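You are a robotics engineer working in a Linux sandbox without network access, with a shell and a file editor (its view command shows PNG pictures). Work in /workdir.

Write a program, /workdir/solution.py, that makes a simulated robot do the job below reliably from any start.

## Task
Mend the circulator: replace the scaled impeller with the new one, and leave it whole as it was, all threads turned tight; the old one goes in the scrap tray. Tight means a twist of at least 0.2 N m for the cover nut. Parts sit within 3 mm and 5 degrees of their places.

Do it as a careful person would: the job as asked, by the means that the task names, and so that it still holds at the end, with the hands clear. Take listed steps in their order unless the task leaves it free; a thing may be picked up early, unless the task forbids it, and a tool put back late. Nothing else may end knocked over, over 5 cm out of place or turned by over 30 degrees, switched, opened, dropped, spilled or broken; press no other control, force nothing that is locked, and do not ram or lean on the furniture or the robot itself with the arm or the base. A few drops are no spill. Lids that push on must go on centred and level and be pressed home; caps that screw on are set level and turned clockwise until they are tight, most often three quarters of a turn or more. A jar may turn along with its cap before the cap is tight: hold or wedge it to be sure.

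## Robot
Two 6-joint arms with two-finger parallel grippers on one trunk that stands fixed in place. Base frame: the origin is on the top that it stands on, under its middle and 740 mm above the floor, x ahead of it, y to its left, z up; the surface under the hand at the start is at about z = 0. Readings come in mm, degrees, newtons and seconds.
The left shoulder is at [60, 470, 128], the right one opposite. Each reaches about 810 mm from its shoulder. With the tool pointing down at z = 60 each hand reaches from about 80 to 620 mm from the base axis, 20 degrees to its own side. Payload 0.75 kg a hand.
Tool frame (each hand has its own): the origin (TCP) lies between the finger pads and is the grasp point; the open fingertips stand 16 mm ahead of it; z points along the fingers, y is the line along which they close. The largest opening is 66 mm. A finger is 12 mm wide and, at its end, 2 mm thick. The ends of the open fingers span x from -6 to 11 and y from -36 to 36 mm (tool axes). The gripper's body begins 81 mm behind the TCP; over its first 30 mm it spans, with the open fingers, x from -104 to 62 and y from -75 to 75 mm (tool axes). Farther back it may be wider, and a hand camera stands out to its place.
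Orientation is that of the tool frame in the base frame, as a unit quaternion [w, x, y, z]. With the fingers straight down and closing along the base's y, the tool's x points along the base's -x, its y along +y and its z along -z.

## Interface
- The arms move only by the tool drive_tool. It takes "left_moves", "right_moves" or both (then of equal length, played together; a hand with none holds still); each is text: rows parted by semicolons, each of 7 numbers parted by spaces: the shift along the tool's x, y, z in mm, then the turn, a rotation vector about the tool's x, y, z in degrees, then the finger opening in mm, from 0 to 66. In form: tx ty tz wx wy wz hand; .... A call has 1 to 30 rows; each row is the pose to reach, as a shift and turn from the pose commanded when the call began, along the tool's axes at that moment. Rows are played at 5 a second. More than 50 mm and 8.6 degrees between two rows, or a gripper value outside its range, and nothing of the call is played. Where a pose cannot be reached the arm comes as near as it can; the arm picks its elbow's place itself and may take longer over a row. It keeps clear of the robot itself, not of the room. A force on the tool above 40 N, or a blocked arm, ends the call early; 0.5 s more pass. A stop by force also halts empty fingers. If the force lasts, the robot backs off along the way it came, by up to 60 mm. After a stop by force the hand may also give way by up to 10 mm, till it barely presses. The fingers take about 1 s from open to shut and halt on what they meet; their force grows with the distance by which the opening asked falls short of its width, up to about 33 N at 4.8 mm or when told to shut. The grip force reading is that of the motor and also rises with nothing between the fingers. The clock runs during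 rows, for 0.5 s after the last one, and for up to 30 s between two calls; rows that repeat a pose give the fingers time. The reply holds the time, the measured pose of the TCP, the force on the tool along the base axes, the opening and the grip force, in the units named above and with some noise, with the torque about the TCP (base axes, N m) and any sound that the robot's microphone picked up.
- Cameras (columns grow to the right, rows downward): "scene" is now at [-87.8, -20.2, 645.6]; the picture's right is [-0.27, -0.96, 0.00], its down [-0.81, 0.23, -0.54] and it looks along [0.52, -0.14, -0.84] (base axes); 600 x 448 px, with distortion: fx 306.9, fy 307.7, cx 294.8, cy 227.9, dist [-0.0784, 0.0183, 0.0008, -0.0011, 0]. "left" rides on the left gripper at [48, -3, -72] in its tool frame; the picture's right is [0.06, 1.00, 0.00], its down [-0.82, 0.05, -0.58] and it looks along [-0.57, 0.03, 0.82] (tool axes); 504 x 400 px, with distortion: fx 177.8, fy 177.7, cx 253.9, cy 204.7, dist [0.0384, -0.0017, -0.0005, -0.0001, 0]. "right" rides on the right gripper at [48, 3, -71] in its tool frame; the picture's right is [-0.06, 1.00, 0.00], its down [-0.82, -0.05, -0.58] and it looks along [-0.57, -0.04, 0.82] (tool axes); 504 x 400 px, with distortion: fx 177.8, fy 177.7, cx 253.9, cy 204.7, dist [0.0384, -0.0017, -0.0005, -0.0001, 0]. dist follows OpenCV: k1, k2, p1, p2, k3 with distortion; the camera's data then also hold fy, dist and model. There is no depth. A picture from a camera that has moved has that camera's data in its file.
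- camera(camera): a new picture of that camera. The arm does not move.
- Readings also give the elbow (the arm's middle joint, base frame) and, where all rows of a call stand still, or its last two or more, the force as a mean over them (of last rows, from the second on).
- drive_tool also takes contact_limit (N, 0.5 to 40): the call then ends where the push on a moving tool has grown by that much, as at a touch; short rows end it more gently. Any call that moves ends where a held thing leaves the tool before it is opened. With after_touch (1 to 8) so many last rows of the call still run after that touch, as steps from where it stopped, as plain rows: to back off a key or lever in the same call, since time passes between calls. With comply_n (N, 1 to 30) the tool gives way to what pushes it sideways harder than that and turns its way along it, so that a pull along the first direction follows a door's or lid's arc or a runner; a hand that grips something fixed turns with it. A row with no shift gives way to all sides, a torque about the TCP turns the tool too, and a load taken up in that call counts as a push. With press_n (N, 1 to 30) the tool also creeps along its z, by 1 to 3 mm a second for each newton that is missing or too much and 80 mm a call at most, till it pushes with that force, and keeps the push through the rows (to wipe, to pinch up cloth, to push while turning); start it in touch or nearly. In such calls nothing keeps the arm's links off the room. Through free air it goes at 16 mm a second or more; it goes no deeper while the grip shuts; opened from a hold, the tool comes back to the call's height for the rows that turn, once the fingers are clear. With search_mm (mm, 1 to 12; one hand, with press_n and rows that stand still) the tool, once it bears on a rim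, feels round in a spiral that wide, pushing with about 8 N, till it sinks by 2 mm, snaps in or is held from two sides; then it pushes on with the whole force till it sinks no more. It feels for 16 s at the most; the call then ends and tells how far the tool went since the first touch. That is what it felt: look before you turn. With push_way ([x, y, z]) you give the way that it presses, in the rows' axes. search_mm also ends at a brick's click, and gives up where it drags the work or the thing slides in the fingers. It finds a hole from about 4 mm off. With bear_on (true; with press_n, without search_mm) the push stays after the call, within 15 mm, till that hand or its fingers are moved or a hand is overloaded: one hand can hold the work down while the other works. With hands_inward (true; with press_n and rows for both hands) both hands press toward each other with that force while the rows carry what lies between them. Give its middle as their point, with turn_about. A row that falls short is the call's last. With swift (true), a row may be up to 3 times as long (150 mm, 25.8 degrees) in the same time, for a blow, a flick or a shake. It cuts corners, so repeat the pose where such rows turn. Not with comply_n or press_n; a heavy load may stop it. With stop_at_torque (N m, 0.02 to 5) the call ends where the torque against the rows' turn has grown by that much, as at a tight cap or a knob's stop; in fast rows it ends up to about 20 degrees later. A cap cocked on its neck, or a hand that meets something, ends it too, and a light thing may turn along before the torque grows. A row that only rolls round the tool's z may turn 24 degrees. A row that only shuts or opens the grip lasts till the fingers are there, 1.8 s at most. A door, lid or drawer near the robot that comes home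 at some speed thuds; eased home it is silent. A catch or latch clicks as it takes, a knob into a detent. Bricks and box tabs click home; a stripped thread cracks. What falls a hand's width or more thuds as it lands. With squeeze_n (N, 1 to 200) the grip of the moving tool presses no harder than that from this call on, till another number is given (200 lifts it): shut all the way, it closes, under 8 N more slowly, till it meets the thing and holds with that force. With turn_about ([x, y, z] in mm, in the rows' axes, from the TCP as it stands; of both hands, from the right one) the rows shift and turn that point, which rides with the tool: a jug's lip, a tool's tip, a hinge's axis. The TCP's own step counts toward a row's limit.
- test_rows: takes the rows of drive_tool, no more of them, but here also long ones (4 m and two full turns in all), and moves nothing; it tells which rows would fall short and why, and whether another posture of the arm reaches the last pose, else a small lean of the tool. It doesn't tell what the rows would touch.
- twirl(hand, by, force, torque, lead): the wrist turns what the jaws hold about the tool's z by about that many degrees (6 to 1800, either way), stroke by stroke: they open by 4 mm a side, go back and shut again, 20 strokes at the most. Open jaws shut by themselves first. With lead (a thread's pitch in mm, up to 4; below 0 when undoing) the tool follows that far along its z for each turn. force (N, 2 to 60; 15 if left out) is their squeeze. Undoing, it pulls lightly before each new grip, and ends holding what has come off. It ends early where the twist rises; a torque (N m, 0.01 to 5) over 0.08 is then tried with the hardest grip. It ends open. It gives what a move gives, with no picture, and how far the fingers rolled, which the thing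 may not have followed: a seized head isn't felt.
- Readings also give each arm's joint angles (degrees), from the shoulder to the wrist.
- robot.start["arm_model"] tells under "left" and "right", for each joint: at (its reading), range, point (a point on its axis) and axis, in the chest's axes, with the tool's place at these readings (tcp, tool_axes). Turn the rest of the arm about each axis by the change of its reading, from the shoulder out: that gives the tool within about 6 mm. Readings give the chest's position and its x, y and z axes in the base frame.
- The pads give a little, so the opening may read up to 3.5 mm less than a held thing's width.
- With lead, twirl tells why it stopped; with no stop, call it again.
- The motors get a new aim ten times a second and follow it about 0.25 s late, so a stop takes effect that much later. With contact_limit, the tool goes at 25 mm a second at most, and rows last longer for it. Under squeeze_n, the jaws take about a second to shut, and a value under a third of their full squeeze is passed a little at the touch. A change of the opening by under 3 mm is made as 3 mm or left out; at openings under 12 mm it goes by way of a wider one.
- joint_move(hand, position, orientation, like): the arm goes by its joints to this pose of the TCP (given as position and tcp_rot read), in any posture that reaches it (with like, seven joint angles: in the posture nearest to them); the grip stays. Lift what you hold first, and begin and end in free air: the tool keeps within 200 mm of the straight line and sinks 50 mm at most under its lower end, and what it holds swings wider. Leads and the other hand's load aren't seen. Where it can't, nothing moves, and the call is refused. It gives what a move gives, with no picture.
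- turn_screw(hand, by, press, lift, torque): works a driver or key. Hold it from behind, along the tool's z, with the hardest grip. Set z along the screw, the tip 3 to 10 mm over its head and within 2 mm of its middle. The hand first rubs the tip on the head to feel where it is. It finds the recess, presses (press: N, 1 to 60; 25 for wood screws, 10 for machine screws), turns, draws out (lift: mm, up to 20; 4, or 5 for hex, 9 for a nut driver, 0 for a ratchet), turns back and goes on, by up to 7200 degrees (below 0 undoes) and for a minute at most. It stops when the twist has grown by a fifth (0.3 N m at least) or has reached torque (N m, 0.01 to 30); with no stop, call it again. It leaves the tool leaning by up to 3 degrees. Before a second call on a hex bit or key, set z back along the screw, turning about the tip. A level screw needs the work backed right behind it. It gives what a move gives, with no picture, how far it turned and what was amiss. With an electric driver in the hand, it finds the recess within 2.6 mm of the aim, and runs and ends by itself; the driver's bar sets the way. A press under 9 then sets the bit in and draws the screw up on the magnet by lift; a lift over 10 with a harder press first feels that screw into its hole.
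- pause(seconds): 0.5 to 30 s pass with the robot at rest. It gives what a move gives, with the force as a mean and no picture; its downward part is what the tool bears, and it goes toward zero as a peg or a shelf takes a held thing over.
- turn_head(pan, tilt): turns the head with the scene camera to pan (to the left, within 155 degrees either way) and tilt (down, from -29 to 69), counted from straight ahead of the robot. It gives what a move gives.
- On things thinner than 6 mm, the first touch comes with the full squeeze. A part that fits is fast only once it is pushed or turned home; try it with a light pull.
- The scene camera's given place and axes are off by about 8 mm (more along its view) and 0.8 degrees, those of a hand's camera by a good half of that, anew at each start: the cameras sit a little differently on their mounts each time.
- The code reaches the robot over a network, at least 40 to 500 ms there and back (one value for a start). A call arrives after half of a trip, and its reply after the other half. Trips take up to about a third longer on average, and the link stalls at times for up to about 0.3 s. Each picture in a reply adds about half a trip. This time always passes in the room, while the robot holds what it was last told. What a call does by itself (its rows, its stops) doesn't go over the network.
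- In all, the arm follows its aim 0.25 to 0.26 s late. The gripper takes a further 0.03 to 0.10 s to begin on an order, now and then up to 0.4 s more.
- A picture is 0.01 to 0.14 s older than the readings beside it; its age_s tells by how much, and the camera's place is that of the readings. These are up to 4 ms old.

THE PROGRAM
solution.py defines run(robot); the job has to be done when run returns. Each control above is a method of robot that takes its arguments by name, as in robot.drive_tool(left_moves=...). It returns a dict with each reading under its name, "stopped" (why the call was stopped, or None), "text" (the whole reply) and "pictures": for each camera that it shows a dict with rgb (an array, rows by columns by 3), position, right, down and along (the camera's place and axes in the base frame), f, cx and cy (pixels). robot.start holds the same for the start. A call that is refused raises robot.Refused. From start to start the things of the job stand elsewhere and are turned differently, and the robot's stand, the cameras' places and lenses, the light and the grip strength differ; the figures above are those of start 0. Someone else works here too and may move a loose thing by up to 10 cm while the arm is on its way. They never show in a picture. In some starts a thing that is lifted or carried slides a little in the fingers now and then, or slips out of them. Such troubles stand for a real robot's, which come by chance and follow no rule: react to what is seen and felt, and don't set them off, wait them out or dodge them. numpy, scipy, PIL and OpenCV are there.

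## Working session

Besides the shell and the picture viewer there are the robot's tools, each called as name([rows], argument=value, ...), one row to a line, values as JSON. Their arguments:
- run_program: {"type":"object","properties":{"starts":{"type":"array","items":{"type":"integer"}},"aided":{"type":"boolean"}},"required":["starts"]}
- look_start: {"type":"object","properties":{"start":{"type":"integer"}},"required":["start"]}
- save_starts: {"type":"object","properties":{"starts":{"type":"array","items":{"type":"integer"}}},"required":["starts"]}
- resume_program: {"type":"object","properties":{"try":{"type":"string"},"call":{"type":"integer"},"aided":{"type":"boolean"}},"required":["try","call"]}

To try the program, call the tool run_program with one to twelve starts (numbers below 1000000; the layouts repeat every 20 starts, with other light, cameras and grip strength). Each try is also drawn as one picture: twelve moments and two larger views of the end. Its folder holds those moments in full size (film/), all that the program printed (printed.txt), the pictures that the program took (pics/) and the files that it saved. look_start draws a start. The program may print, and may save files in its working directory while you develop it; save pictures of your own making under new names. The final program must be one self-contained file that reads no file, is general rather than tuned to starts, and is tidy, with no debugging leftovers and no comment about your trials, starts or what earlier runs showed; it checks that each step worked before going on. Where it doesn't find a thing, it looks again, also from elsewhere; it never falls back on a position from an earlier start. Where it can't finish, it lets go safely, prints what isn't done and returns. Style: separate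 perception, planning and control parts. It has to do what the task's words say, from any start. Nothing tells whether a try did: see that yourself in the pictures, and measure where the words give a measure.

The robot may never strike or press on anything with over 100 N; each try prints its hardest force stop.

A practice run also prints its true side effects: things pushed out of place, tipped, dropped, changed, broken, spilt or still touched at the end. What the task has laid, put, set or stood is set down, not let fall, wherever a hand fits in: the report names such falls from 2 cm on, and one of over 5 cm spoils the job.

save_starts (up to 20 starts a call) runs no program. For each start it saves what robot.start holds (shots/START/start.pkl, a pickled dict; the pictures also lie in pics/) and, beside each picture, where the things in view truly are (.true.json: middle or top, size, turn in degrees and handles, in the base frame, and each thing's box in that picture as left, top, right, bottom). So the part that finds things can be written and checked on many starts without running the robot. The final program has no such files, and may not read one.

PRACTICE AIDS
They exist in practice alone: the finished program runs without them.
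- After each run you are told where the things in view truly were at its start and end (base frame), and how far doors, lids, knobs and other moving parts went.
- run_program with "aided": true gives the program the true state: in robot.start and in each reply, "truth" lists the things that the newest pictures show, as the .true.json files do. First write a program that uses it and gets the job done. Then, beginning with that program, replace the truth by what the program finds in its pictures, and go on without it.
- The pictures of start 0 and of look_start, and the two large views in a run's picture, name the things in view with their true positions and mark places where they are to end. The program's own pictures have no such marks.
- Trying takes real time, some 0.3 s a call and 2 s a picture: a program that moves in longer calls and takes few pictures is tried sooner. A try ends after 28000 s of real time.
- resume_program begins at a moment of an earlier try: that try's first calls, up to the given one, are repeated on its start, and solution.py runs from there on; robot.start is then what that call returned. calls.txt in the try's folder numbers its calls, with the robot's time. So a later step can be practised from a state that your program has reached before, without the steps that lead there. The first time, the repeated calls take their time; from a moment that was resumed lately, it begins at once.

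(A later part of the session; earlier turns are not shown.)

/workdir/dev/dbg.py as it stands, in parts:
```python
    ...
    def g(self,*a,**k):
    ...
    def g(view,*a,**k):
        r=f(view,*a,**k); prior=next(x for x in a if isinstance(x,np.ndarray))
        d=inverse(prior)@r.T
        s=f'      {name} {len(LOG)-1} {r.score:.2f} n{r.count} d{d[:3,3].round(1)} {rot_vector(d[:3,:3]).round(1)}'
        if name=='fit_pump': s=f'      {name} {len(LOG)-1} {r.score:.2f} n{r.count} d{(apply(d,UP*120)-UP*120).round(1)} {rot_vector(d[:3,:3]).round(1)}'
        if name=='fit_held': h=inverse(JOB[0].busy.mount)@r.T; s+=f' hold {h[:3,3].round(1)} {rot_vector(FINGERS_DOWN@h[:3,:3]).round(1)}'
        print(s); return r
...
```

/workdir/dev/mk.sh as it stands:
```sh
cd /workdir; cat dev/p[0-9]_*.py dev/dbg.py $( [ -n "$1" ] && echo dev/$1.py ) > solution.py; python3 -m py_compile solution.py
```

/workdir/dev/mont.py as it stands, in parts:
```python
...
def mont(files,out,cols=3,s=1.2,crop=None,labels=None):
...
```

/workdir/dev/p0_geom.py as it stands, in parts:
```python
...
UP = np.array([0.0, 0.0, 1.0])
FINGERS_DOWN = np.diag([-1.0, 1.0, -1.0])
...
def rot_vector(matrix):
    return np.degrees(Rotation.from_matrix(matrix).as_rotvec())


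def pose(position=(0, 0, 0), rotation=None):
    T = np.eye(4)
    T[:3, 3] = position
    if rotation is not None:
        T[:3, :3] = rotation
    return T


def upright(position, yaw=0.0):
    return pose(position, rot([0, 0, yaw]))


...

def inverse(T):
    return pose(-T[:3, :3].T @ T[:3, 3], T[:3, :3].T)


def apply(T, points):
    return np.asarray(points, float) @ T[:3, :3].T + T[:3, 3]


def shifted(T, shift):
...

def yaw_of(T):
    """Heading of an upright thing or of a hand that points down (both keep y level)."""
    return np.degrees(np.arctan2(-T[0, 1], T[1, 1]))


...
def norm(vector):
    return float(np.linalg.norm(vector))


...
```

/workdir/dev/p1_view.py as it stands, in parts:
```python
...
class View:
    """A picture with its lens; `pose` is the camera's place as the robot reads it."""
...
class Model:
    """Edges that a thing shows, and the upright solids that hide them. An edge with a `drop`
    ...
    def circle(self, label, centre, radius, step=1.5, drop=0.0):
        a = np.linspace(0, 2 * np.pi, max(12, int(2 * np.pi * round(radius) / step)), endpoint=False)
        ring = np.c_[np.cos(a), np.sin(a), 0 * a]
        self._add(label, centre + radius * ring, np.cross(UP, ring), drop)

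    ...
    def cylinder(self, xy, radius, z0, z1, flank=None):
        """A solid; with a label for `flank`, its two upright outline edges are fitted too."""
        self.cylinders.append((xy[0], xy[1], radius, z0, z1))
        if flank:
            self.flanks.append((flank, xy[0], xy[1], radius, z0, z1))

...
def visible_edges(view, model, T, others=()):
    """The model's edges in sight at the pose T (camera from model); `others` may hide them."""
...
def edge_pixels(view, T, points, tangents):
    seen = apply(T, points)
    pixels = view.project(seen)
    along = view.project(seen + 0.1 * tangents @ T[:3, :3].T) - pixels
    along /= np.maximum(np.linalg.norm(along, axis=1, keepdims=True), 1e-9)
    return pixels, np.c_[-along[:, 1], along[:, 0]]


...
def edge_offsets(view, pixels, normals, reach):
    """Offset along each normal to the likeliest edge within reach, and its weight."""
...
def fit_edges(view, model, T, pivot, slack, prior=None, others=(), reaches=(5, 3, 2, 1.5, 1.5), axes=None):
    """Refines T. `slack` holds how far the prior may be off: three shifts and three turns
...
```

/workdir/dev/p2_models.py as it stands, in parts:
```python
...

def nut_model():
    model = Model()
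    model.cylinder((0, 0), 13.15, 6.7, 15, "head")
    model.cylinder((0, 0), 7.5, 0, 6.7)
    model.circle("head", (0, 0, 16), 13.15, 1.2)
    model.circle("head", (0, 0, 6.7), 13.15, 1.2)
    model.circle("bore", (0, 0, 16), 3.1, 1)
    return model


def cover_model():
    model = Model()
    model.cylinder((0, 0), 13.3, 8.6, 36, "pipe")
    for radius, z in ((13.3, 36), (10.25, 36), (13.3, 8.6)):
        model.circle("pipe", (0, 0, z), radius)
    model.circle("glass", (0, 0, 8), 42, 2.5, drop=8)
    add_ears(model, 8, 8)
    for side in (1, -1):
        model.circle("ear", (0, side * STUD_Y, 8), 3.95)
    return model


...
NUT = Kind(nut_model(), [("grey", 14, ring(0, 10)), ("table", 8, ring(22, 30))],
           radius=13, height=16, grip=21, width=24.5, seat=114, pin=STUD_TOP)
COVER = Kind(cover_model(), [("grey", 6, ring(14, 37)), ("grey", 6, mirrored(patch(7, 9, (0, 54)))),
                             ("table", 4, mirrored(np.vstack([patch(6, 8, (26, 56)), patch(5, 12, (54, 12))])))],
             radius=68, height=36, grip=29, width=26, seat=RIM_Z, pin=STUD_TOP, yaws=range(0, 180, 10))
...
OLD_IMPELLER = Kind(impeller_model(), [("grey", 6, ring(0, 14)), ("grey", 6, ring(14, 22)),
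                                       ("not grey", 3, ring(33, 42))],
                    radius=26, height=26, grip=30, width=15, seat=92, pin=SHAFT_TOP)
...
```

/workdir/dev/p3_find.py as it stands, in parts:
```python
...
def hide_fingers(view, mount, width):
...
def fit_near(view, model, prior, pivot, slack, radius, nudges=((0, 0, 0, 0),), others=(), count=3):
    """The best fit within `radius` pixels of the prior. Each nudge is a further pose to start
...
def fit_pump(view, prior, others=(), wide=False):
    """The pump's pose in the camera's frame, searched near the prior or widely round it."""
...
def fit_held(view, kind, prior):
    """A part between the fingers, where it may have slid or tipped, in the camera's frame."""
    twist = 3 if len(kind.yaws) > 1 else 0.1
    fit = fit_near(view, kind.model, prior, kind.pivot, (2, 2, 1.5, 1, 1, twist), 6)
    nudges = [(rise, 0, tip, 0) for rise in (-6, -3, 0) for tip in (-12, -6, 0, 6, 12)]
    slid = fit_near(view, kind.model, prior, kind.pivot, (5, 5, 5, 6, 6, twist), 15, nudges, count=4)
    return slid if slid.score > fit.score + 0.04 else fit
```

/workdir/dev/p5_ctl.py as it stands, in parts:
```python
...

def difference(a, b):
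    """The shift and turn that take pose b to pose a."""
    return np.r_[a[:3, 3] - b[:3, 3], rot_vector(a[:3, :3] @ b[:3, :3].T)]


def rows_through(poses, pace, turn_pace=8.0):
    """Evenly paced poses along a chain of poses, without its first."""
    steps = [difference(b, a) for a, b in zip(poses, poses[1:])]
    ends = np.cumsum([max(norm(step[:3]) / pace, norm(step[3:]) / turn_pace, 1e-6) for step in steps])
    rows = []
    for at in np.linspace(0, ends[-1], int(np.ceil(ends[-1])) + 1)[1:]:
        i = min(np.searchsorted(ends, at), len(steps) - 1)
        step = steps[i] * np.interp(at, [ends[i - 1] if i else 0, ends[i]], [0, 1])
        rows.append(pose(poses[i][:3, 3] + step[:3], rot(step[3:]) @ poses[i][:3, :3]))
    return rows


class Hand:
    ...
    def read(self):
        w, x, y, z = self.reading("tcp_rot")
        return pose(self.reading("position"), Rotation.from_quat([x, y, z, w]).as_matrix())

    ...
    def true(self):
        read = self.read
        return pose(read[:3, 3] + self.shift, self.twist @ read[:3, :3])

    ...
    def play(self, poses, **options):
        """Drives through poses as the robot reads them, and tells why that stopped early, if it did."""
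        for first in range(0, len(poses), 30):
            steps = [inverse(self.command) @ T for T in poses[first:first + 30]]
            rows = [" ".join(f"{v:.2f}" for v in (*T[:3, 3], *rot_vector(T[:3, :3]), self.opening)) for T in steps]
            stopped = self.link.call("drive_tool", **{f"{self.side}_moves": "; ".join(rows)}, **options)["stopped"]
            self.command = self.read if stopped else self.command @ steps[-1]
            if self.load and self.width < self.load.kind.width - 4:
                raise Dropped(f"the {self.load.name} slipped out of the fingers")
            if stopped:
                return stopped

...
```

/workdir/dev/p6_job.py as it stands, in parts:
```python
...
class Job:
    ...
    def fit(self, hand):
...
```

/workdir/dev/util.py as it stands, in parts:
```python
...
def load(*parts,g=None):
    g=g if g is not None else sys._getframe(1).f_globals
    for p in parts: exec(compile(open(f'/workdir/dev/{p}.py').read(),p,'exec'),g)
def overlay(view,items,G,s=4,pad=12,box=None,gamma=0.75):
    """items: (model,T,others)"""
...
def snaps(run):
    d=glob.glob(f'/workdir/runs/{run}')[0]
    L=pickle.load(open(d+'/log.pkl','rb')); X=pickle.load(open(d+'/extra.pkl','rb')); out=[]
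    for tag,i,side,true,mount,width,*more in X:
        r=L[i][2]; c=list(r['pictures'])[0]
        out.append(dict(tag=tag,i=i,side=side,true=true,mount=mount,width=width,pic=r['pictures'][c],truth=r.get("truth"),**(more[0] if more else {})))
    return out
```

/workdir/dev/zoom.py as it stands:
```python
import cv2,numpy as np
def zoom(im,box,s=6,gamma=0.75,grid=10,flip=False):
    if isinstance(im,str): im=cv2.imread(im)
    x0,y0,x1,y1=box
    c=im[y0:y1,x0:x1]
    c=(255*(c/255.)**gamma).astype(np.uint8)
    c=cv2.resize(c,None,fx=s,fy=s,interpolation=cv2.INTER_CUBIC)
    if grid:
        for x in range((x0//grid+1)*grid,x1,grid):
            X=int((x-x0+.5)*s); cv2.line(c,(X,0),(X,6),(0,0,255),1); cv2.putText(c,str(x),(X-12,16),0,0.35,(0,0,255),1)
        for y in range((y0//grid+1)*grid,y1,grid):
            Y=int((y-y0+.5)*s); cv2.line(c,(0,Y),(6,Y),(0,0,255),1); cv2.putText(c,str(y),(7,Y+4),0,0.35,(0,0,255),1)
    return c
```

```bash
cd /workdir/dev; cat > n1.py <<'E'
from util import *
load('p0_geom','p1_view','p2_models','p3_find','p4_plan')
ims=[]
for run in ('008_start0','008_start10'):
    for s in snaps(run):
        if s['tag']!='nut held': continue
        v=View(s['pic']); hide_fingers(v,s['mount'],s['width'])
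        prior=s['mount']@pose((0,0,NUT.grip),FINGERS_DOWN)
        f=fit_near(v,NUT.model,prior,NUT.pivot,(2,2,1.5,1,1,.1),6); g=fit_held(v,NUT,prior)
        for q in (f,g):
            h=inverse(s['mount'])@q.T; print(run,s['i'],round(q.score,2),q.count,h[:3,3],rot_vector(FINGERS_DOWN@h[:3,:3]))
        t=s['truth']; t=t['things'] if isinstance(t,dict) else t
        print([ (x['centre'],x.get('tilt')) for x in t if x['name']=='cover nut' and 'centre' in x], s['true'][:3,3])
        if len(ims)<4: ims+= [overlay(v,[(NUT.model,f.T,[])],globals(),s=-620),overlay(v,[(NUT.model,g.T,[])],globals(),s=-620)]
mont(ims,'/workdir/tmp/a.png',2,1)
E
python3 n1.py
```

```text
008_start0 70 0.67 56 [ 0.22  0.04 21.62] [-0.04  0.29 -0.  ]
008_start0 70 0.81 66 [ 1.16 -0.02 20.94] [-0.23  3.78 -0.  ]
[([270.0, 155.0, 138.0], 1), ([270.0, 44.0, 122.0], 0)] [270.08 155.27 149.93]
008_start0 75 0.67 56 [ 0.19  0.03 21.64] [-0.04  0.35  0.  ]
008_start0 75 0.81 66 [ 1.09  0.04 20.99] [0.15 3.62 0.  ]
[([270.0, 156.0, 152.0], 1), ([270.0, 44.0, 122.0], 0)] [270.28 156.37 164.73]
008_start0 78 0.62 51 [ 0.49  0.04 21.15] [ 0.01  0.25 -0.  ]
008_start0 78 0.77 62 [ 1.6  -0.02 20.28] [-0.3   4.09  0.  ]
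[([269.0, 157.0, 180.0], 2), ([270.0, 44.0, 122.0], 0)] [270.08 156.57 191.93]
008_start0 81 0.71 58 [ 0.39 -0.07 21.03] [ 0.01  0.24 -0.  ]
008_start0 81 0.79 63 [ 1.19  0.07 20.3 ] [0.59 1.79 0.  ]
[([243.0, 270.0, 31.0], 1), ([270.0, 44.0, 122.0], 0)] [243.18 268.97  42.83]
008_start0 170 0.76 63 [-0.67 -0.03 21.02] [-0.01  0.27 -0.  ]
008_start0 170 0.81 67 [ 0.01 -0.18 20.46] [-0.89  2.2  -0.  ]
[([239.0, 270.0, 8.0], 0), ([270.0, 44.0, 138.0], 1)] [270.23  43.43 149.74]
008_start0 174 0.71 60 [-0.7  -0.   21.03] [-0.    0.22  0.  ]
008_start0 174 0.71 60 [-0.7  -0.   21.03] [-0.    0.22  0.  ]
[([239.0, 270.0, 8.0], 0), ([270.0, 44.0, 152.0], 1)] [269.93  43.63 165.04]
008_start0 177 0.74 62 [-0.5   0.02 20.72] [0.01 0.14 0.  ]
008_start0 177 0.93 76 [ 0.67 -0.1  19.89] [-0.46  4.5  -0.  ]
[([239.0, 270.0, 8.0], 0), ([272.0, 46.0, 187.0], 1)] [271.03  45.83 199.44]
008_start0 180 0.72 60 [-0.51 -0.04 20.66] [-0.02  0.16  0.  ]
008_start0 180 0.78 63 [ 0.08 -0.02 20.08] [-0.25  1.14 -0.  ]
[([239.0, 270.0, 8.0], 0), ([317.0, 270.0, 30.0], 1)] [315.43 267.43  42.14]
008_start10 71 0.76 64 [ 1.84 -0.02 22.33] [ 0.01  0.37 -0.  ]
008_start10 71 0.87 71 [ 3.21 -0.11 21.54] [-0.42  6.31 -0.  ]
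[([220.0, -44.0, 122.0], 0), ([221.0, -156.0, 137.0], 1)] [ 219.59 -155.69  150.92]
008_start10 75 0.71 59 [ 1.85  0.05 22.32] [-0.02  0.25 -0.  ]
008_start10 75 0.87 72 [ 3.05 -0.04 21.75] [-0.4   5.99 -0.  ]
[([220.0, -44.0, 122.0], 0), ([222.0, -157.0, 150.0], 1)] [ 220.99 -156.79  164.22]
008_start10 78 0.77 64 [ 1.88  0.05 22.45] [0.02 0.47 0.  ]
008_start10 78 0.82 68 [ 2.41  0.01 22.2 ] [-0.36  2.63  0.  ]
[([220.0, -44.0, 122.0], 0), ([219.0, -157.0, 177.0], 2)] [ 220.39 -157.49  191.52]
008_start10 81 0.78 65 [ 1.9   0.06 22.39] [-0.03  0.25 -0.  ]
008_start10 81 0.78 65 [ 1.9   0.06 22.39] [-0.03  0.25 -0.  ]
[([220.0, -44.0, 122.0], 0), ([329.0, -329.0, 27.0], 1)] [ 331.49 -328.39   42.22]
008_start10 165 0.84 69 [ 1.58  0.   20.82] [ 0.05  0.35 -0.  ]
008_start10 165 0.89 73 [ 2.96  0.09 19.84] [0.16 5.98 0.  ]
[([221.0, -44.0, 136.0], 1), ([330.0, -329.0, 8.0], 0)] [219.6  -43.48 149.25]
008_start10 169 0.8 66 [ 1.53 -0.   20.86] [0.05 0.33 0.  ]
008_start10 169 0.88 72 [ 2.87  0.07 19.95] [0.1  5.97 0.  ]
[([221.0, -44.0, 154.0], 0), ([330.0, -329.0, 8.0], 0)] [219.6  -43.18 167.15]
008_start10 172 0.77 63 [ 1.54 -0.06 20.89] [0.05 0.25 0.  ]
008_start10 172 0.82 67 [ 2.24 -0.05 20.28] [-0.68  2.38 -0.  ]
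[([220.0, -45.0, 185.0], 1), ([330.0, -329.0, 8.0], 0)] [220.5  -44.78 197.65]
008_start10 175 0.76 62 [ 1.57 -0.07 20.83] [0.01 0.07 0.  ]
008_start10 175 0.8 66 [ 2.09 -0.02 20.41] [-0.15  1.97  0.  ]
[([389.0, -299.0, 28.0], 1), ([330.0, -329.0, 8.0], 0)] [ 390.7  -298.48   41.45]
```

View /workdir/tmp/a.png

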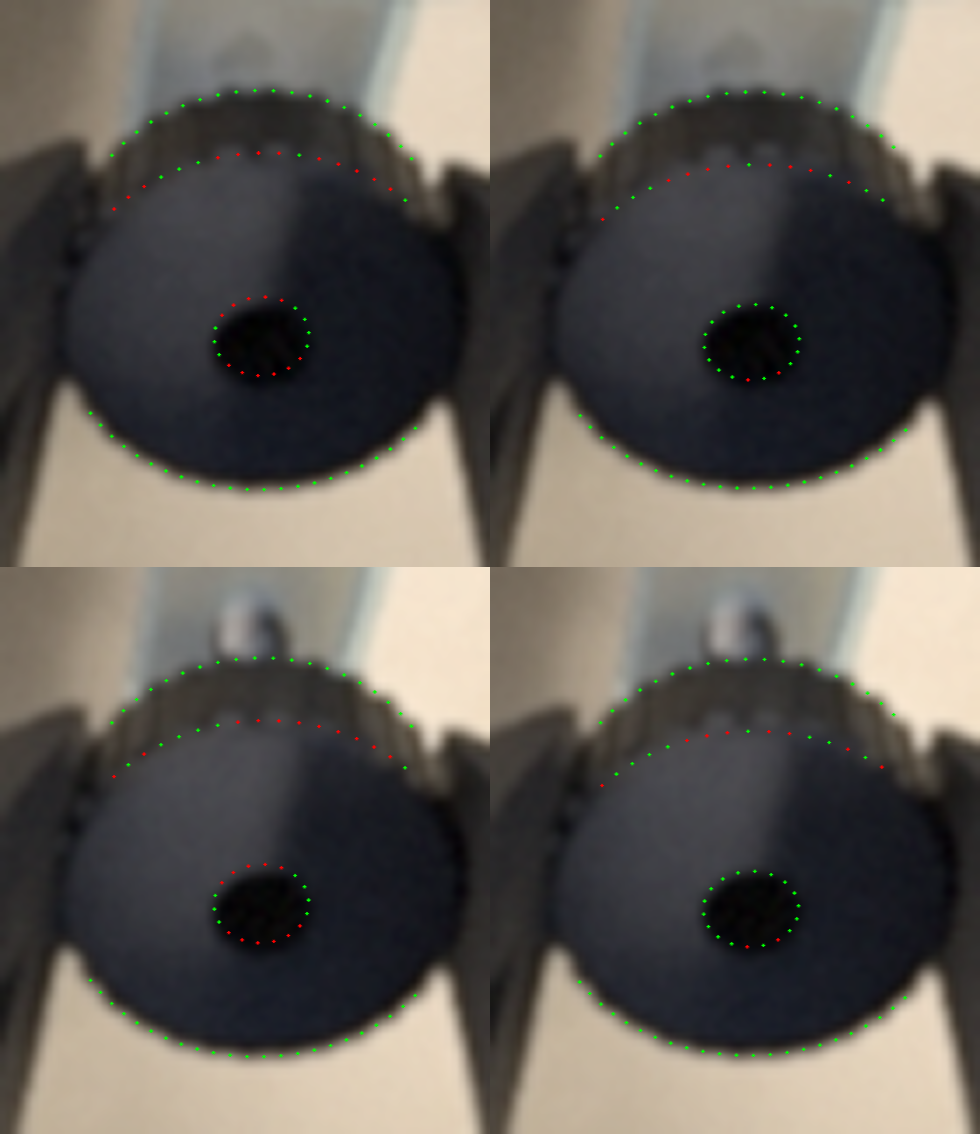

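```bash
cd /workdir/dev; cat > n2.py <<'E'
from util import *
load('p0_geom','p1_view','p2_models','p3_find','p4_plan')
def mk(r1,r2,z3,rb):
    m=Model(); m.cylinder((0,0),r2,z3,14.5,'head'); m.cylinder((0,0),r1,z3,16); m.cylinder((0,0),7.5,0,z3)
    m.circle('top',(0,0,16),r1,1.2); m.circle('head',(0,0,z3),r2,1.2); m.circle('bore',(0,0,16),rb,1); return m
D=[]
for run in ('008_start0','008_start10'):
    for s in snaps(run):
        if s['tag']!='nut held': continue
        v=View(s['pic']); hide_fingers(v,s['mount'],s['width'])
        prior=s['mount']@pose((0,0,NUT.grip),FINGERS_DOWN)
        f=fit_near(v,NUT.model,prior,NUT.pivot,(2,2,1.5,1,1,.1),6); D.append((v,s,f.T,prior))
def ev(p,verbose=False):
    m=mk(*p); sc=[];H=[]
    for v,s,T,prior in D:
        f=fit_edges(v,m,T,NUT.pivot,(3,3,3,.3,.3,.1),prior)
        P,Tn,lab=visible_edges(v,m,f.T); px,n=edge_pixels(v,f.T,P,Tn); off,w=edge_offsets(v,px,n,2)
        sc.append(np.mean(np.where(w>0,np.exp(-.5*(off/.6)**2),0)))
        if verbose:
            g=fit_edges(v,m,f.T,NUT.pivot,(5,5,5,6,6,.1),prior); h=inverse(s['mount'])@f.T; k=inverse(s['mount'])@g.T
            print(round(f.score,2),h[:3,3],'|',round(g.score,2),k[:3,3],rot_vector(FINGERS_DOWN@k[:3,:3]))
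    return np.mean(sc)
p=np.array([12.6,13.0,6.7,3.1]); best=ev(p)
for step in (0.4,0.2,0.1):
    for it in range(2):
        for i in range(4):
            for d in (1,-1):
                while True:
                    q=p.copy(); q[i]+=d*step*(2 if i==2 else 1); e=ev(q)
                    if e>best+1e-4: p,best=q,e
                    else: break
    print(p,best)
ev(p,True)
E
time python3 n2.py; grep -o '"name": "cover nut"[^}]*' ../shots/0/pics/000_scene.true.json | head -2; head -c 900 ../shots/0/pics/000_scene.true.json
```

```text
[11.8 13.   7.5  3.1] 0.7923433055709201
[11.8 13.   7.1  3.1] 0.7974380743449642
[11.9 13.1  7.1  3. ] 0.8100516797666177
0.78 [ 1.6  -0.13 18.46] | 0.8 [ 1.72 -0.27 18.29] [-0.52  0.06  0.  ]
0.78 [ 1.58 -0.13 18.47] | 0.79 [ 1.77 -0.28 18.25] [-0.6   0.32  0.  ]
0.82 [ 1.82 -0.22 18.01] | 0.82 [ 2.27 -0.1  17.61] [0.6  0.86 0.  ]
0.81 [ 1.6  -0.2  18.21] | 0.82 [ 2.13 -0.3  17.68] [-0.26  0.76  0.  ]
0.77 [ 0.98 -0.24 17.65] | 0.78 [ 0.74 -0.36 17.74] [-0.54 -0.89 -0.  ]
0.74 [ 0.96 -0.17 17.7 ] | 0.74 [ 0.82 -0.23 17.72] [-0.26 -0.62  0.  ]
0.94 [ 1.08 -0.17 17.44] | 0.94 [ 0.92 -0.15 17.47] [ 0.08 -0.65  0.  ]
0.8 [ 1.02 -0.17 17.49] | 0.79 [ 1.04 -0.24 17.36] [-0.2  -0.31 -0.  ]
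0.86 [ 2.91  0.31 19.19] | 0.86 [ 2.94  0.23 19.03] [-0.37 -0.2  -0.  ]
0.85 [ 2.89  0.37 19.24] | 0.86 [ 2.88  0.29 19.14] [-0.35 -0.24  0.  ]
0.86 [ 2.95  0.35 19.17] | 0.87 [ 3.15  0.34 18.97] [-0.13  0.45  0.  ]
0.88 [ 2.91  0.28 19.26] | 0.88 [ 3.01  0.23 19.16] [-0.27  0.19  0.  ]
0.93 [ 2.85  0.34 17.33] | 0.93 [ 2.87  0.34 17.2 ] [-0.03 -0.23 -0.  ]
0.93 [ 2.79  0.35 17.43] | 0.93 [ 2.79  0.3  17.31] [-0.21 -0.26 -0.  ]
0.88 [ 2.86  0.38 17.36] | 0.86 [ 2.9   0.34 17.19] [-0.18 -0.25 -0.  ]
0.82 [ 2.74  0.31 17.52] | 0.82 [ 2.83  0.17 17.29] [-0.74 -0.26  0.  ]
"name": "cover nut", "centre": [270.0, 156.0, 122.0], "size": [26.0, 26.0, 16.0], "yaw": -90.0, "tilt": 0, "foot_top_z": [114.0, 130.0], "box": [158, 237, 173, 252]
"name": "cover nut", "centre": [270.0, 44.0, 122.0], "size": [26.0, 26.0, 16.0], "yaw": -90.0, "tilt": 0, "foot_top_z": [114.0, 130.0], "box": [214, 224, 228, 238]
{"time_s": 0.0, "things": [{"name": "new impeller", "centre": [194.0, -33.0, 13.0], "size": [52.0, 52.0, 26.0], "yaw": 66.0, "tilt": 0, "foot_top_z": [0.0, 26.0], "box": [260, 268, 283, 290]}, {"name": "pump cover", "centre": [270.0, 100.0, 124.0], "size": [134.0, 84.0, 36.0], "yaw": -90.0, "tilt": 0, "foot_top_z": [106.0, 142.0], "box": [163, 223, 229, 261]}, {"name": "cover nut", "centre": [270.0, 156.0, 122.0], "size": [26.0, 26.0, 16.0], "yaw": -90.0, "tilt": 0, "foot_top_z": [114.0, 130.0], "box": [158, 237, 173, 252]}, {"name": "cover nut", "centre": [270.0, 44.0, 122.0], "size": [26.0, 26.0, 16.0], "yaw": -90.0, "tilt": 0, "foot_top_z": [114.0, 130.0], "box": [214, 224, 228, 238]}, {"name": "scaled impeller", "centre": [270.0, 100.0, 105.0], "size": [52.0, 52.0, 26.0], "yaw": -90.0, "tilt": 0, "foot_top_z": [92.0, 118.0], "box": [185, 234, 211, 255]}, {"name": "scrap tray", "top":
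real	0m7.835s
user	0m7.864s
sys	0m0.172s
```

```bash
cd /workdir/dev; cat > n3.py <<'E'
from util import *
load('p0_geom','p1_view','p2_models','p3_find','p4_plan')
def mk(r1,r2,z3,rb):
    m=Model(); m.cylinder((0,0),r2,z3,14.5,'head'); m.cylinder((0,0),r1,z3,16); m.cylinder((0,0),7.5,0,z3)
    m.circle('top',(0,0,16),r1,1.2); m.circle('head',(0,0,z3),r2,1.2); m.circle('bore',(0,0,16),rb,1); return m
D=[]
for run,W in (('008_start0',upright((270,100,0))),('008_start10',upright((220,-100,0)))):
    for s in snaps(run):
        t=s['truth']; t=t['things'] if isinstance(t,dict) else t
        if norm(s['true'][:2,3]-W[:2,3])>80: continue
        nuts=[np.array(x['centre']) for x in t if x['name']=='cover nut' and 'centre' in x]
        cov=[x for x in t if x['name']=='pump cover' and 'centre' in x and abs(x['centre'][2]-124)<1]
        if not cov: continue
        v=View(s['pic']); hide_fingers(v,s['mount'],s['width']); back=inverse(s['true']@inverse(s['mount']))
        oth=[(NUT.model,back@upright(c-UP*8)) for c in nuts]+[(COVER.model,back@W@pose((0,0,106))),(OLD_IMPELLER.model,back@W@pose((0,0,92)))]
        f=fit_pump(v,back@W,oth,False)
        if f.score<.7: continue
        for c in nuts:
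            for side in (1,-1):
                if norm(c[:2]-W[:2,3]-(0,side*56))<1.5 and c[2]<139:
                    T=f.T@pose((0,side*56,c[2]-8)); D.append((v,s,T,run,c[2]))
                    print(run,s['i'],s['tag'],c,round(f.score,2),'dist',norm(T[:3,3]))
def ev(p,verbose=False):
    m=mk(*p); sc=[]
    for v,s,T,run,z in D:
        if norm(T[:3,3])>150: continue
        f=fit_edges(v,m,T,NUT.pivot,(.15,.15,.15,.1,.1,.1),T)
        P,Tn,lab=visible_edges(v,m,f.T)
        if len(P)<20: continue
        px,n=edge_pixels(v,f.T,P,Tn); off,w=edge_offsets(v,px,n,2)
        sc.append(np.mean(np.where(w>0,np.exp(-.5*(off/.6)**2),0)))
        if verbose:
            g=fit_edges(v,m,f.T,NUT.pivot,(5,5,5,.3,.3,.1),T); d=inverse(T)@g.T; Rt=(s['mount'][:3,:3].T@T[:3,:3])
            print(run,s['i'],s['tag'],round(f.score,2),round(g.score,2),'tool-frame off',Rt@d[:3,3],'dist',round(norm(T[:3,3])))
    return np.mean(sc)
p=np.array([12.3,13.0,6.7,3.1]); best=ev(p)
for step in (0.4,0.2,0.1):
    for it in range(2):
        for i in range(4):
            for d in (1,-1):
                while True:
                    q=p.copy(); q[i]+=d*step*(2 if i==2 else 1); e=ev(q)
                    if e>best+1e-4: p,best=q,e
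                    else: break
    print(p,best)
ev(p,True)
E
time python3 n3.py
```

```text
008_start0 5 pump [270. 156. 122.] 0.88 dist 165.08519328351474
008_start0 5 pump [270.  44. 122.] 0.88 dist 180.71572761804487
008_start0 8 pump [270. 156. 122.] 0.86 dist 124.23211002369129
008_start0 8 pump [270.  44. 122.] 0.86 dist 162.03705854968112
008_start0 13 pump [270. 156. 122.] 0.85 dist 116.73278330198734
008_start0 13 pump [270.  44. 122.] 0.85 dist 185.07104080459126
008_start0 70 nut held [270. 155. 138.] 0.91 dist 94.31719272988484
008_start0 70 nut held [270.  44. 122.] 0.91 dist 120.07005185514774
008_start0 75 nut held [270.  44. 122.] 0.85 dist 132.65794459336627
008_start0 78 nut held [270.  44. 122.] 0.86 dist 182.48881198004128
008_start0 103 pump [270.  44. 122.] 0.86 dist 122.00100375291187
008_start0 111 pump [270.  44. 122.] 0.84 dist 117.51945019660751
008_start0 170 nut held [270.  44. 138.] 0.92 dist 94.82067484183915
008_start10 5 pump [220. -44. 122.] 0.91 dist 183.62659520186673
008_start10 5 pump [ 220. -156.  122.] 0.91 dist 162.4880676799609
008_start10 8 pump [220. -44. 122.] 0.87 dist 163.5381823685661
008_start10 8 pump [ 220. -156.  122.] 0.87 dist 126.1581600527575
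008_start10 14 pump [220. -44. 122.] 0.88 dist 133.53613537102194
008_start10 14 pump [ 220. -156.  122.] 0.88 dist 120.15463780499384
008_start10 71 nut held [220. -44. 122.] 0.86 dist 178.56008824134764
008_start10 71 nut held [ 221. -156.  137.] 0.86 dist 97.1290050972906
008_start10 75 nut held [220. -44. 122.] 0.87 dist 187.51756621467905
008_start10 78 nut held [220. -44. 122.] 0.9 dist 182.40643700895637
008_start10 103 pump [220. -44. 122.] 0.86 dist 125.52477037157034
008_start10 110 pump [220. -44. 122.] 0.87 dist 120.98731368896912
008_start10 165 nut held [221. -44. 136.] 0.91 dist 95.7767123938761
[13.1 13.4  7.5  3.5] 0.5673423250225662
[13.1 13.4  7.1  3.5] 0.5697783974808274
[13.2 13.4  7.1  3.5] 0.571618374879863
008_start0 8 pump 0.73 0.7 tool-frame off [-0.23  0.38  0.7 ] dist 124
008_start0 13 pump 0.41 0.65 tool-frame off [-1.61 -0.55  1.75] dist 117
008_start0 70 nut held 0.11 0.64 tool-frame off [0.6  0.45 2.19] dist 94
008_start0 103 pump 0.76 0.77 tool-frame off [-0.28 -0.23  0.53] dist 122
008_start0 111 pump 0.61 0.71 tool-frame off [-0.8  -0.37  1.31] dist 118
008_start0 170 nut held 0.55 0.67 tool-frame off [-0.24  0.54  1.12] dist 95
008_start10 8 pump 0.85 0.86 tool-frame off [ 0.04 -0.26  0.22] dist 126
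008_start10 14 pump 0.77 0.78 tool-frame off [ 0.1  -0.28  0.07] dist 120
008_start10 71 nut held 0.7 0.71 tool-frame off [-0.17 -0.15  0.44] dist 97
008_start10 103 pump 0.84 0.86 tool-frame off [ 0.01  0.27 -0.26] dist 126
008_start10 110 pump 0.75 0.77 tool-frame off [ 0.08 -0.3   0.11] dist 121
008_start10 165 nut held 0.8 0.81 tool-frame off [ 0.28 -0.25  0.08] dist 96
real	0m8.598s
user	0m8.536s
sys	0m0.243s
```

```bash
cd /workdir/dev; cat >> n3.py <<'E'
ims=[]
m=mk(13,13,7,3.1)
for v,s,T,run,z in D:
    if norm(T[:3,3])<122: ims.append(overlay(v,[(m,T,[])],globals(),s=-480,gamma=.5))
mont(ims,'/workdir/tmp/a.png',3,1)
E
python3 n3.py >/dev/null
```

```text
(no output)
```

View /workdir/tmp/a.png

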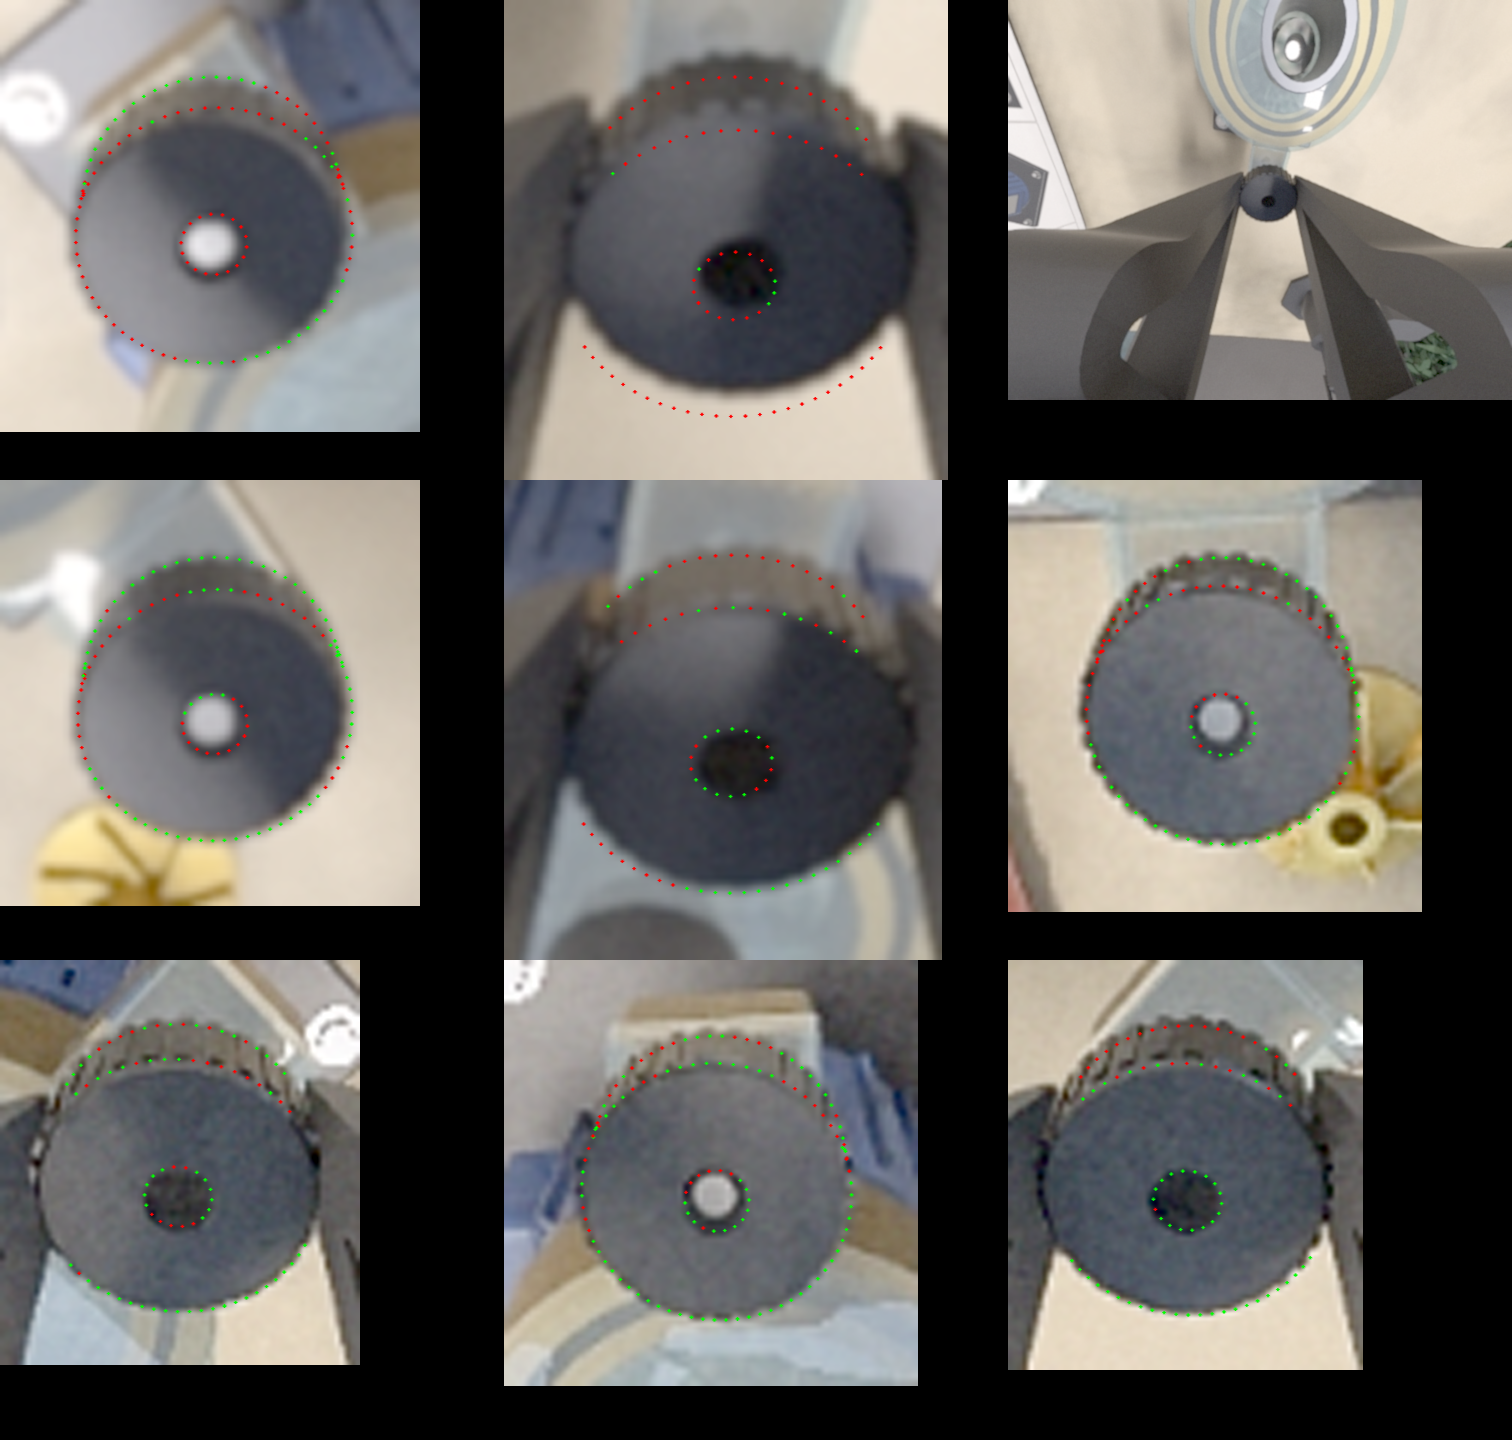

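```bash
cd /workdir/dev; sed -i '/^p=np.array/,$d' n2.py n3.py; for f in n2 n3; do echo 'print(ev((12.6,13.5,6.8,3.2),True))' >> $f.py; python3 $f.py | grep -v "^008.*\] 0\.[0-9]* dist"; done
```

```text
0.85 [ 0.02  0.01 21.07] | 0.81 [ 0.45 -0.13 20.81] [-0.75  1.48 -0.  ]
0.84 [-0.    0.02 21.08] | 0.81 [ 0.42 -0.12 20.82] [-0.69  1.45 -0.  ]
0.74 [ 0.32 -0.   20.55] | 0.84 [ 1.04  0.16 20.12] [0.97 2.54 0.  ]
0.64 [ 0.41 -0.01 20.32] | 0.74 [ 0.16  0.05 20.23] [ 0.28 -2.33 -0.  ]
0.81 [-0.7   0.01 20.35] | 0.81 [-0.52 -0.24 20.2 ] [-1.3  0.5  0. ]
0.78 [-0.69  0.07 20.36] | 0.78 [-0.58 -0.2  20.21] [-1.13  0.21  0.  ]
0.93 [-0.74  0.03 20.27] | 0.94 [-0.32  0.02 19.97] [-0.02  1.15 -0.  ]
0.79 [-0.73 -0.03 20.21] | 0.81 [-0.24 -0.07 19.89] [-0.25  1.4  -0.  ]
0.89 [ 1.45  0.02 22.04] | 0.9 [ 2.02 -0.07 21.73] [-0.52  1.89  0.  ]
0.9 [ 1.46  0.06 22.05] | 0.86 [ 1.91 -0.01 21.89] [-0.38  1.77  0.  ]
0.76 [ 1.63  0.1  21.93] | 0.87 [ 2.12  0.1  21.76] [-0.05  2.21  0.  ]
0.79 [ 1.55  0.04 22.11] | 0.84 [ 1.86 -0.03 22.  ] [-0.35  1.36  0.  ]
0.92 [ 1.32  0.04 20.29] | 0.93 [ 1.86  0.03 19.9 ] [-0.13  1.72  0.  ]
0.91 [ 1.3   0.01 20.32] | 0.93 [ 1.76  0.03 20.03] [-0.11  1.66  0.  ]
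0.79 [ 1.48  0.07 20.1 ] | 0.85 [ 1.95  0.07 19.81] [-0.03  1.73  0.  ]
0.79 [ 1.46  0.05 20.12] | 0.78 [ 1.49 -0.09 20.04] [-0.68 -0.16  0.  ]
0.7689743088474144
008_start0 8 pump 0.72 0.8 tool-frame off [-0.35  0.27 -0.25] dist 124
008_start0 13 pump 0.35 0.71 tool-frame off [-1.09 -0.45 -0.06] dist 117
008_start0 70 nut held 0.09 0.82 tool-frame off [0.79 0.4  1.17] dist 94
008_start0 103 pump 0.7 0.82 tool-frame off [-0.36 -0.18 -0.54] dist 122
008_start0 111 pump 0.54 0.75 tool-frame off [-0.8  -0.29  0.36] dist 118
008_start0 170 nut held 0.66 0.85 tool-frame off [ 0.17  0.57 -0.14] dist 95
008_start10 8 pump 0.78 0.83 tool-frame off [-0.02 -0.23 -0.88] dist 126
008_start10 14 pump 0.79 0.81 tool-frame off [-0.01 -0.26 -0.93] dist 120
008_start10 71 nut held 0.72 0.87 tool-frame off [-0.12 -0.04 -0.57] dist 97
008_start10 103 pump 0.66 0.83 tool-frame off [-0.28  0.17 -1.08] dist 126
008_start10 110 pump 0.63 0.67 tool-frame off [ 0.47 -0.25 -1.87] dist 121
008_start10 165 nut held 0.89 0.91 tool-frame off [ 0.41 -0.2  -0.96] dist 96
0.5379010208707765
```

```bash
cd /workdir/dev; python3 - <<'E'
import re
s=open('p2_models.py').read()
a=s.index('def nut_model'); b=s.index('def cover_model')
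s=s[:a]+'''def nut_model():
    model = Model()
    model.cylinder((0, 0), 13.5, 6.7, 14.5, "knurl")
    model.cylinder((0, 0), 12.6, 6.7, 16)
    model.cylinder((0, 0), 7.5, 0, 6.7)
    model.circle("top", (0, 0, 16), 12.6, 1.2)
    model.circle("knurl", (0, 0, 6.7), 13.5, 1.2)
    model.circle("bore", (0, 0, 16), 3.2, 1)
    return model


'''+s[b:]
open('p2_models.py','w').write(s)
s=open('p3_find.py').read()
s=s.replace('''    return slid if slid.score > fit.score + 0.04 else fit
''','''    change = difference(slid.T, fit.T)
    distinct = norm(change[:3]) > 2 or norm(change[3:]) > 4
    return slid if slid.score > fit.score + (0.04 if distinct else 0.2) else fit
''')
open('p3_find.py','w').write(s)
s=open('p5_ctl.py').read()
a=s.index('def difference'); b=s.index('def rows_through')
d=s[a:b]; s=s[:a]+s[b:]
open('p5_ctl.py','w').write(s)
s=open('p0_geom.py').read()
s=s.replace('def yaw_of',d+'def yaw_of')
open('p0_geom.py','w').write(s)
E
cd ..; sh dev/mk.sh
```

```text
(no output)
```

run_program(starts=[0,10], aided=true)

```text
start 0: the program ran to its end; ended at 94 s after 49 calls; force stops 0; side effects: none; picture: runs/009_start0/film.png
truly, at the start (base frame, mm): new impeller middle [194.0, -33.0, 13.0], turned 66.0 degrees; pump cover middle [270.0, 100.0, 124.0], turned -90.0 degrees; cover nut middle [270.0, 156.0, 122.0], turned -90.0 degrees; cover nut middle [270.0, 44.0, 122.0], turned -90.0 degrees; scaled impeller middle [270.0, 100.0, 105.0], turned -90.0 degrees; scrap tray top [267.0, -172.0, 4.0], turned 152.0 degrees; scrap tray middle [267.0, -172.0, 15.0], turned 152.0 degrees; leaflet middle [592.0, 248.0, 133.0], turned -96.0 degrees
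truly, at the end (base frame, mm): new impeller middle [194.0, -33.0, 13.0], turned 66.0 degrees; pump cover middle [269.0, 100.0, 124.0], turned -89.0 degrees; cover nut middle [270.0, 156.0, 126.0], turned 21.0 degrees; cover nut middle [270.0, 44.0, 122.0], turned -89.0 degrees; scaled impeller middle [270.0, 100.0, 105.0], turned -90.0 degrees; scrap tray top [267.0, -172.0, 4.0], turned 152.0 degrees; leaflet middle [592.0, 248.0, 133.0], turned -96.0 degrees; scrap tray middle [267.0, -172.0, 15.0], turned 152.0 degrees
      find_mount -1 0.94 n136 d[ 1.7  2.6 -9.9] [-0.  0. -0.]
      find_mount 3 0.92 n134 d[ 1.7  2.6 -9.8] [ 0. -0. -0.]
      find_mount 3 0.94 n136 d[-0.8  0.9  3.9] [ 0.2 -0.1 -0.5]
      find_mount 6 0.97 n140 d[-0.8  0.9  3.8] [ 0.2 -0.1 -0.4]
[7 t9] survey 
   8  spot . None 1000 0.8 -> [ 259. -180.    0.]@150 
   8  spot . new impeller 1000 0.8 -> [190. -42.   0.]@-0 
   9  travel left [271.  91.] 200.0 -> None at [271.8  92.  199.8] -1 w65.9 F[-4.8, 9.3, -3.7]
      fit_pump 10 0.82 n446 d[-1.8 17.3 -0.5] [ 1.2  2.  -3.3]
   10  spot . None 1000 0.8 -> [ 262. -165.    0.]@150 
   10  spot . new impeller[190. -42.   0.] 1000 0.8 -> [190. -27.   0.]@-0 
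[11 t17] stage cover nut[271. 162. 114.] table
[11 t17]  unscrew left cover nut[271. 162. 114.]
   10   sweep_for left cover nut[271. 162. 114.] -> (-200.5,89.5) at [271.8  92.  200.7] 2 w65.9 F[-4.8, 9.3, -3.7]
   12   travel left [271. 162.] 160.0 -200.5 -> None at [271.  160.9 158.5] -201 w43.0 F[3.8, -7.5, 2.4]
      fit_pump 13 0.74 n279 d[-0.4 -1.5  1.3] [-0.9  0.6  0.3]
   18   slide [270.9 162.5 135. ]@159 8 -> True at [271.2 161.8 134.9] -201 w43.0 F[-1.0, -1.0, 4.2]
  TROUBLE 50  unscrew left cover nut[271. 162. 114.] the fingers did not close on the cover nut
Not done: the fingers did not close on the cover nut.

start 10: the program crashed; ended at 104 s after 50 calls; force stops 0; side effects: mend nut is still touched; picture: runs/009_start10/film.png
truly, at the start (base frame, mm): new impeller middle [238.0, -224.0, 13.0], turned 73.0 degrees; pump cover middle [220.0, -100.0, 124.0], turned -90.0 degrees; cover nut middle [220.0, -44.0, 122.0], turned -90.0 degrees; cover nut middle [220.0, -156.0, 122.0], turned -90.0 degrees; scaled impeller middle [220.0, -100.0, 105.0], turned -90.0 degrees; scrap tray top [88.0, -233.0, 4.0], turned 5.0 degrees; scrap tray middle [88.0, -233.0, 15.0], turned 5.0 degrees
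truly, at the end (base frame, mm): new impeller middle [238.0, -224.0, 13.0], turned 73.0 degrees; pump cover middle [220.0, -100.0, 124.0], turned -90.0 degrees; cover nut middle [220.0, -44.0, 128.0], turned 137.0 degrees; cover nut middle [220.0, -156.0, 122.0], turned -90.0 degrees; scaled impeller middle [220.0, -100.0, 105.0], turned -90.0 degrees; scrap tray top [88.0, -233.0, 4.0], turned 5.0 degrees; scrap tray middle [88.0, -233.0, 15.0], turned 5.0 degrees; leaflet middle [563.0, 90.0, 133.0], turned -89.0 degrees

solution.py:976: RuntimeWarning: overflow encountered in matmul
  steps = [inverse(self.command) @ T for T in poses[first:first + 30]]
  r = _umath_linalg.det(a, signature=signature)
Traceback (most recent call last):
  File "solution.py", line 1553, in run
    try: _run(robot)
         ~~~~^^^^^^^
  File "solution.py", line 1479, in run
    Job(robot).mend()
    ~~~~~~~~~~~~~~~^^
  File "solution.py", line 1473, in mend
    self.bring(part, goal)
    ~~~~~~~~~~^^^^^^^^^^^^
  File "solution.py", line 1461, in bring
    self.stage(part, goal)
    ~~~~~~~~~~^^^^^^^^^^^^
  File "solution.py", line 1518, in g
    try: r=f(self,*a,**k)
           ~^^^^^^^^^^^^^
  File "solution.py", line 1447, in stage
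    self.unscrew(hand, part)
    ~~~~~~~~~~~~^^^^^^^^^^^^
  File "solution.py", line 1518, in g
    try: r=f(self,*a,**k)
           ~^^^^^^^^^^^^^
  File "solution.py", line 1266, in unscrew
    hand.roll(low - high)
    ~~~~~~~~~^^^^^^^^^^^^
  File "solution.py", line 993, in roll
    return self.play(poses + poses[-1:], **options)
           ~~~~~~~~~^^^^^^^^^^^^^^^^^^^^^^^^^^^^^^^
  File "solution.py", line 977, in play
    rows = [" ".join(f"{v:.2f}" for v in (*T[:3, 3], *rot_vector(T[:3, :3]), self.opening)) for T in steps]
                                                      ~~~~~~~~~~^^^^^^^^^^^
  File "solution.py", line 18, in rot_vector
    return np.degrees(Rotation.from_matrix(matrix).as_rotvec())
                      ~~~~~~~~~~~~~~~~~~~~^^^^^^^^
  File "scipy/spatial/transform/_rotation.pyx", line 1159, in scipy.spatial.transform._rotation.Rotation.from_matrix
numpy.linalg.LinAlgError: SVD did not converge
```

```bash
cd /workdir/dev; python3 - <<'E'
s=open('p0_geom.py').read()
s=s.replace('''def inverse(T):
    return pose(-T[:3, :3].T @ T[:3, 3], T[:3, :3].T)
''','''def inverse(T):
    return np.linalg.inv(T)


def rigid(T):
    """T without the rounding errors that long products leave in it."""
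    return pose(T[:3, 3], Rotation.from_matrix(T[:3, :3]).as_matrix())
''')
open('p0_geom.py','w').write(s)
s=open('p5_ctl.py').read()
s=s.replace("self.read if stopped else self.command @ steps[-1]","self.read if stopped else rigid(self.command @ steps[-1])")
s=s.replace('''        read = self.read
        self.shift, self.twist, self.placed''','''        read, true = self.read, rigid(true)
        self.shift, self.twist, self.placed''')
open('p5_ctl.py','w').write(s)
E
cd ..; sh dev/mk.sh
```

```text
(no output)
```

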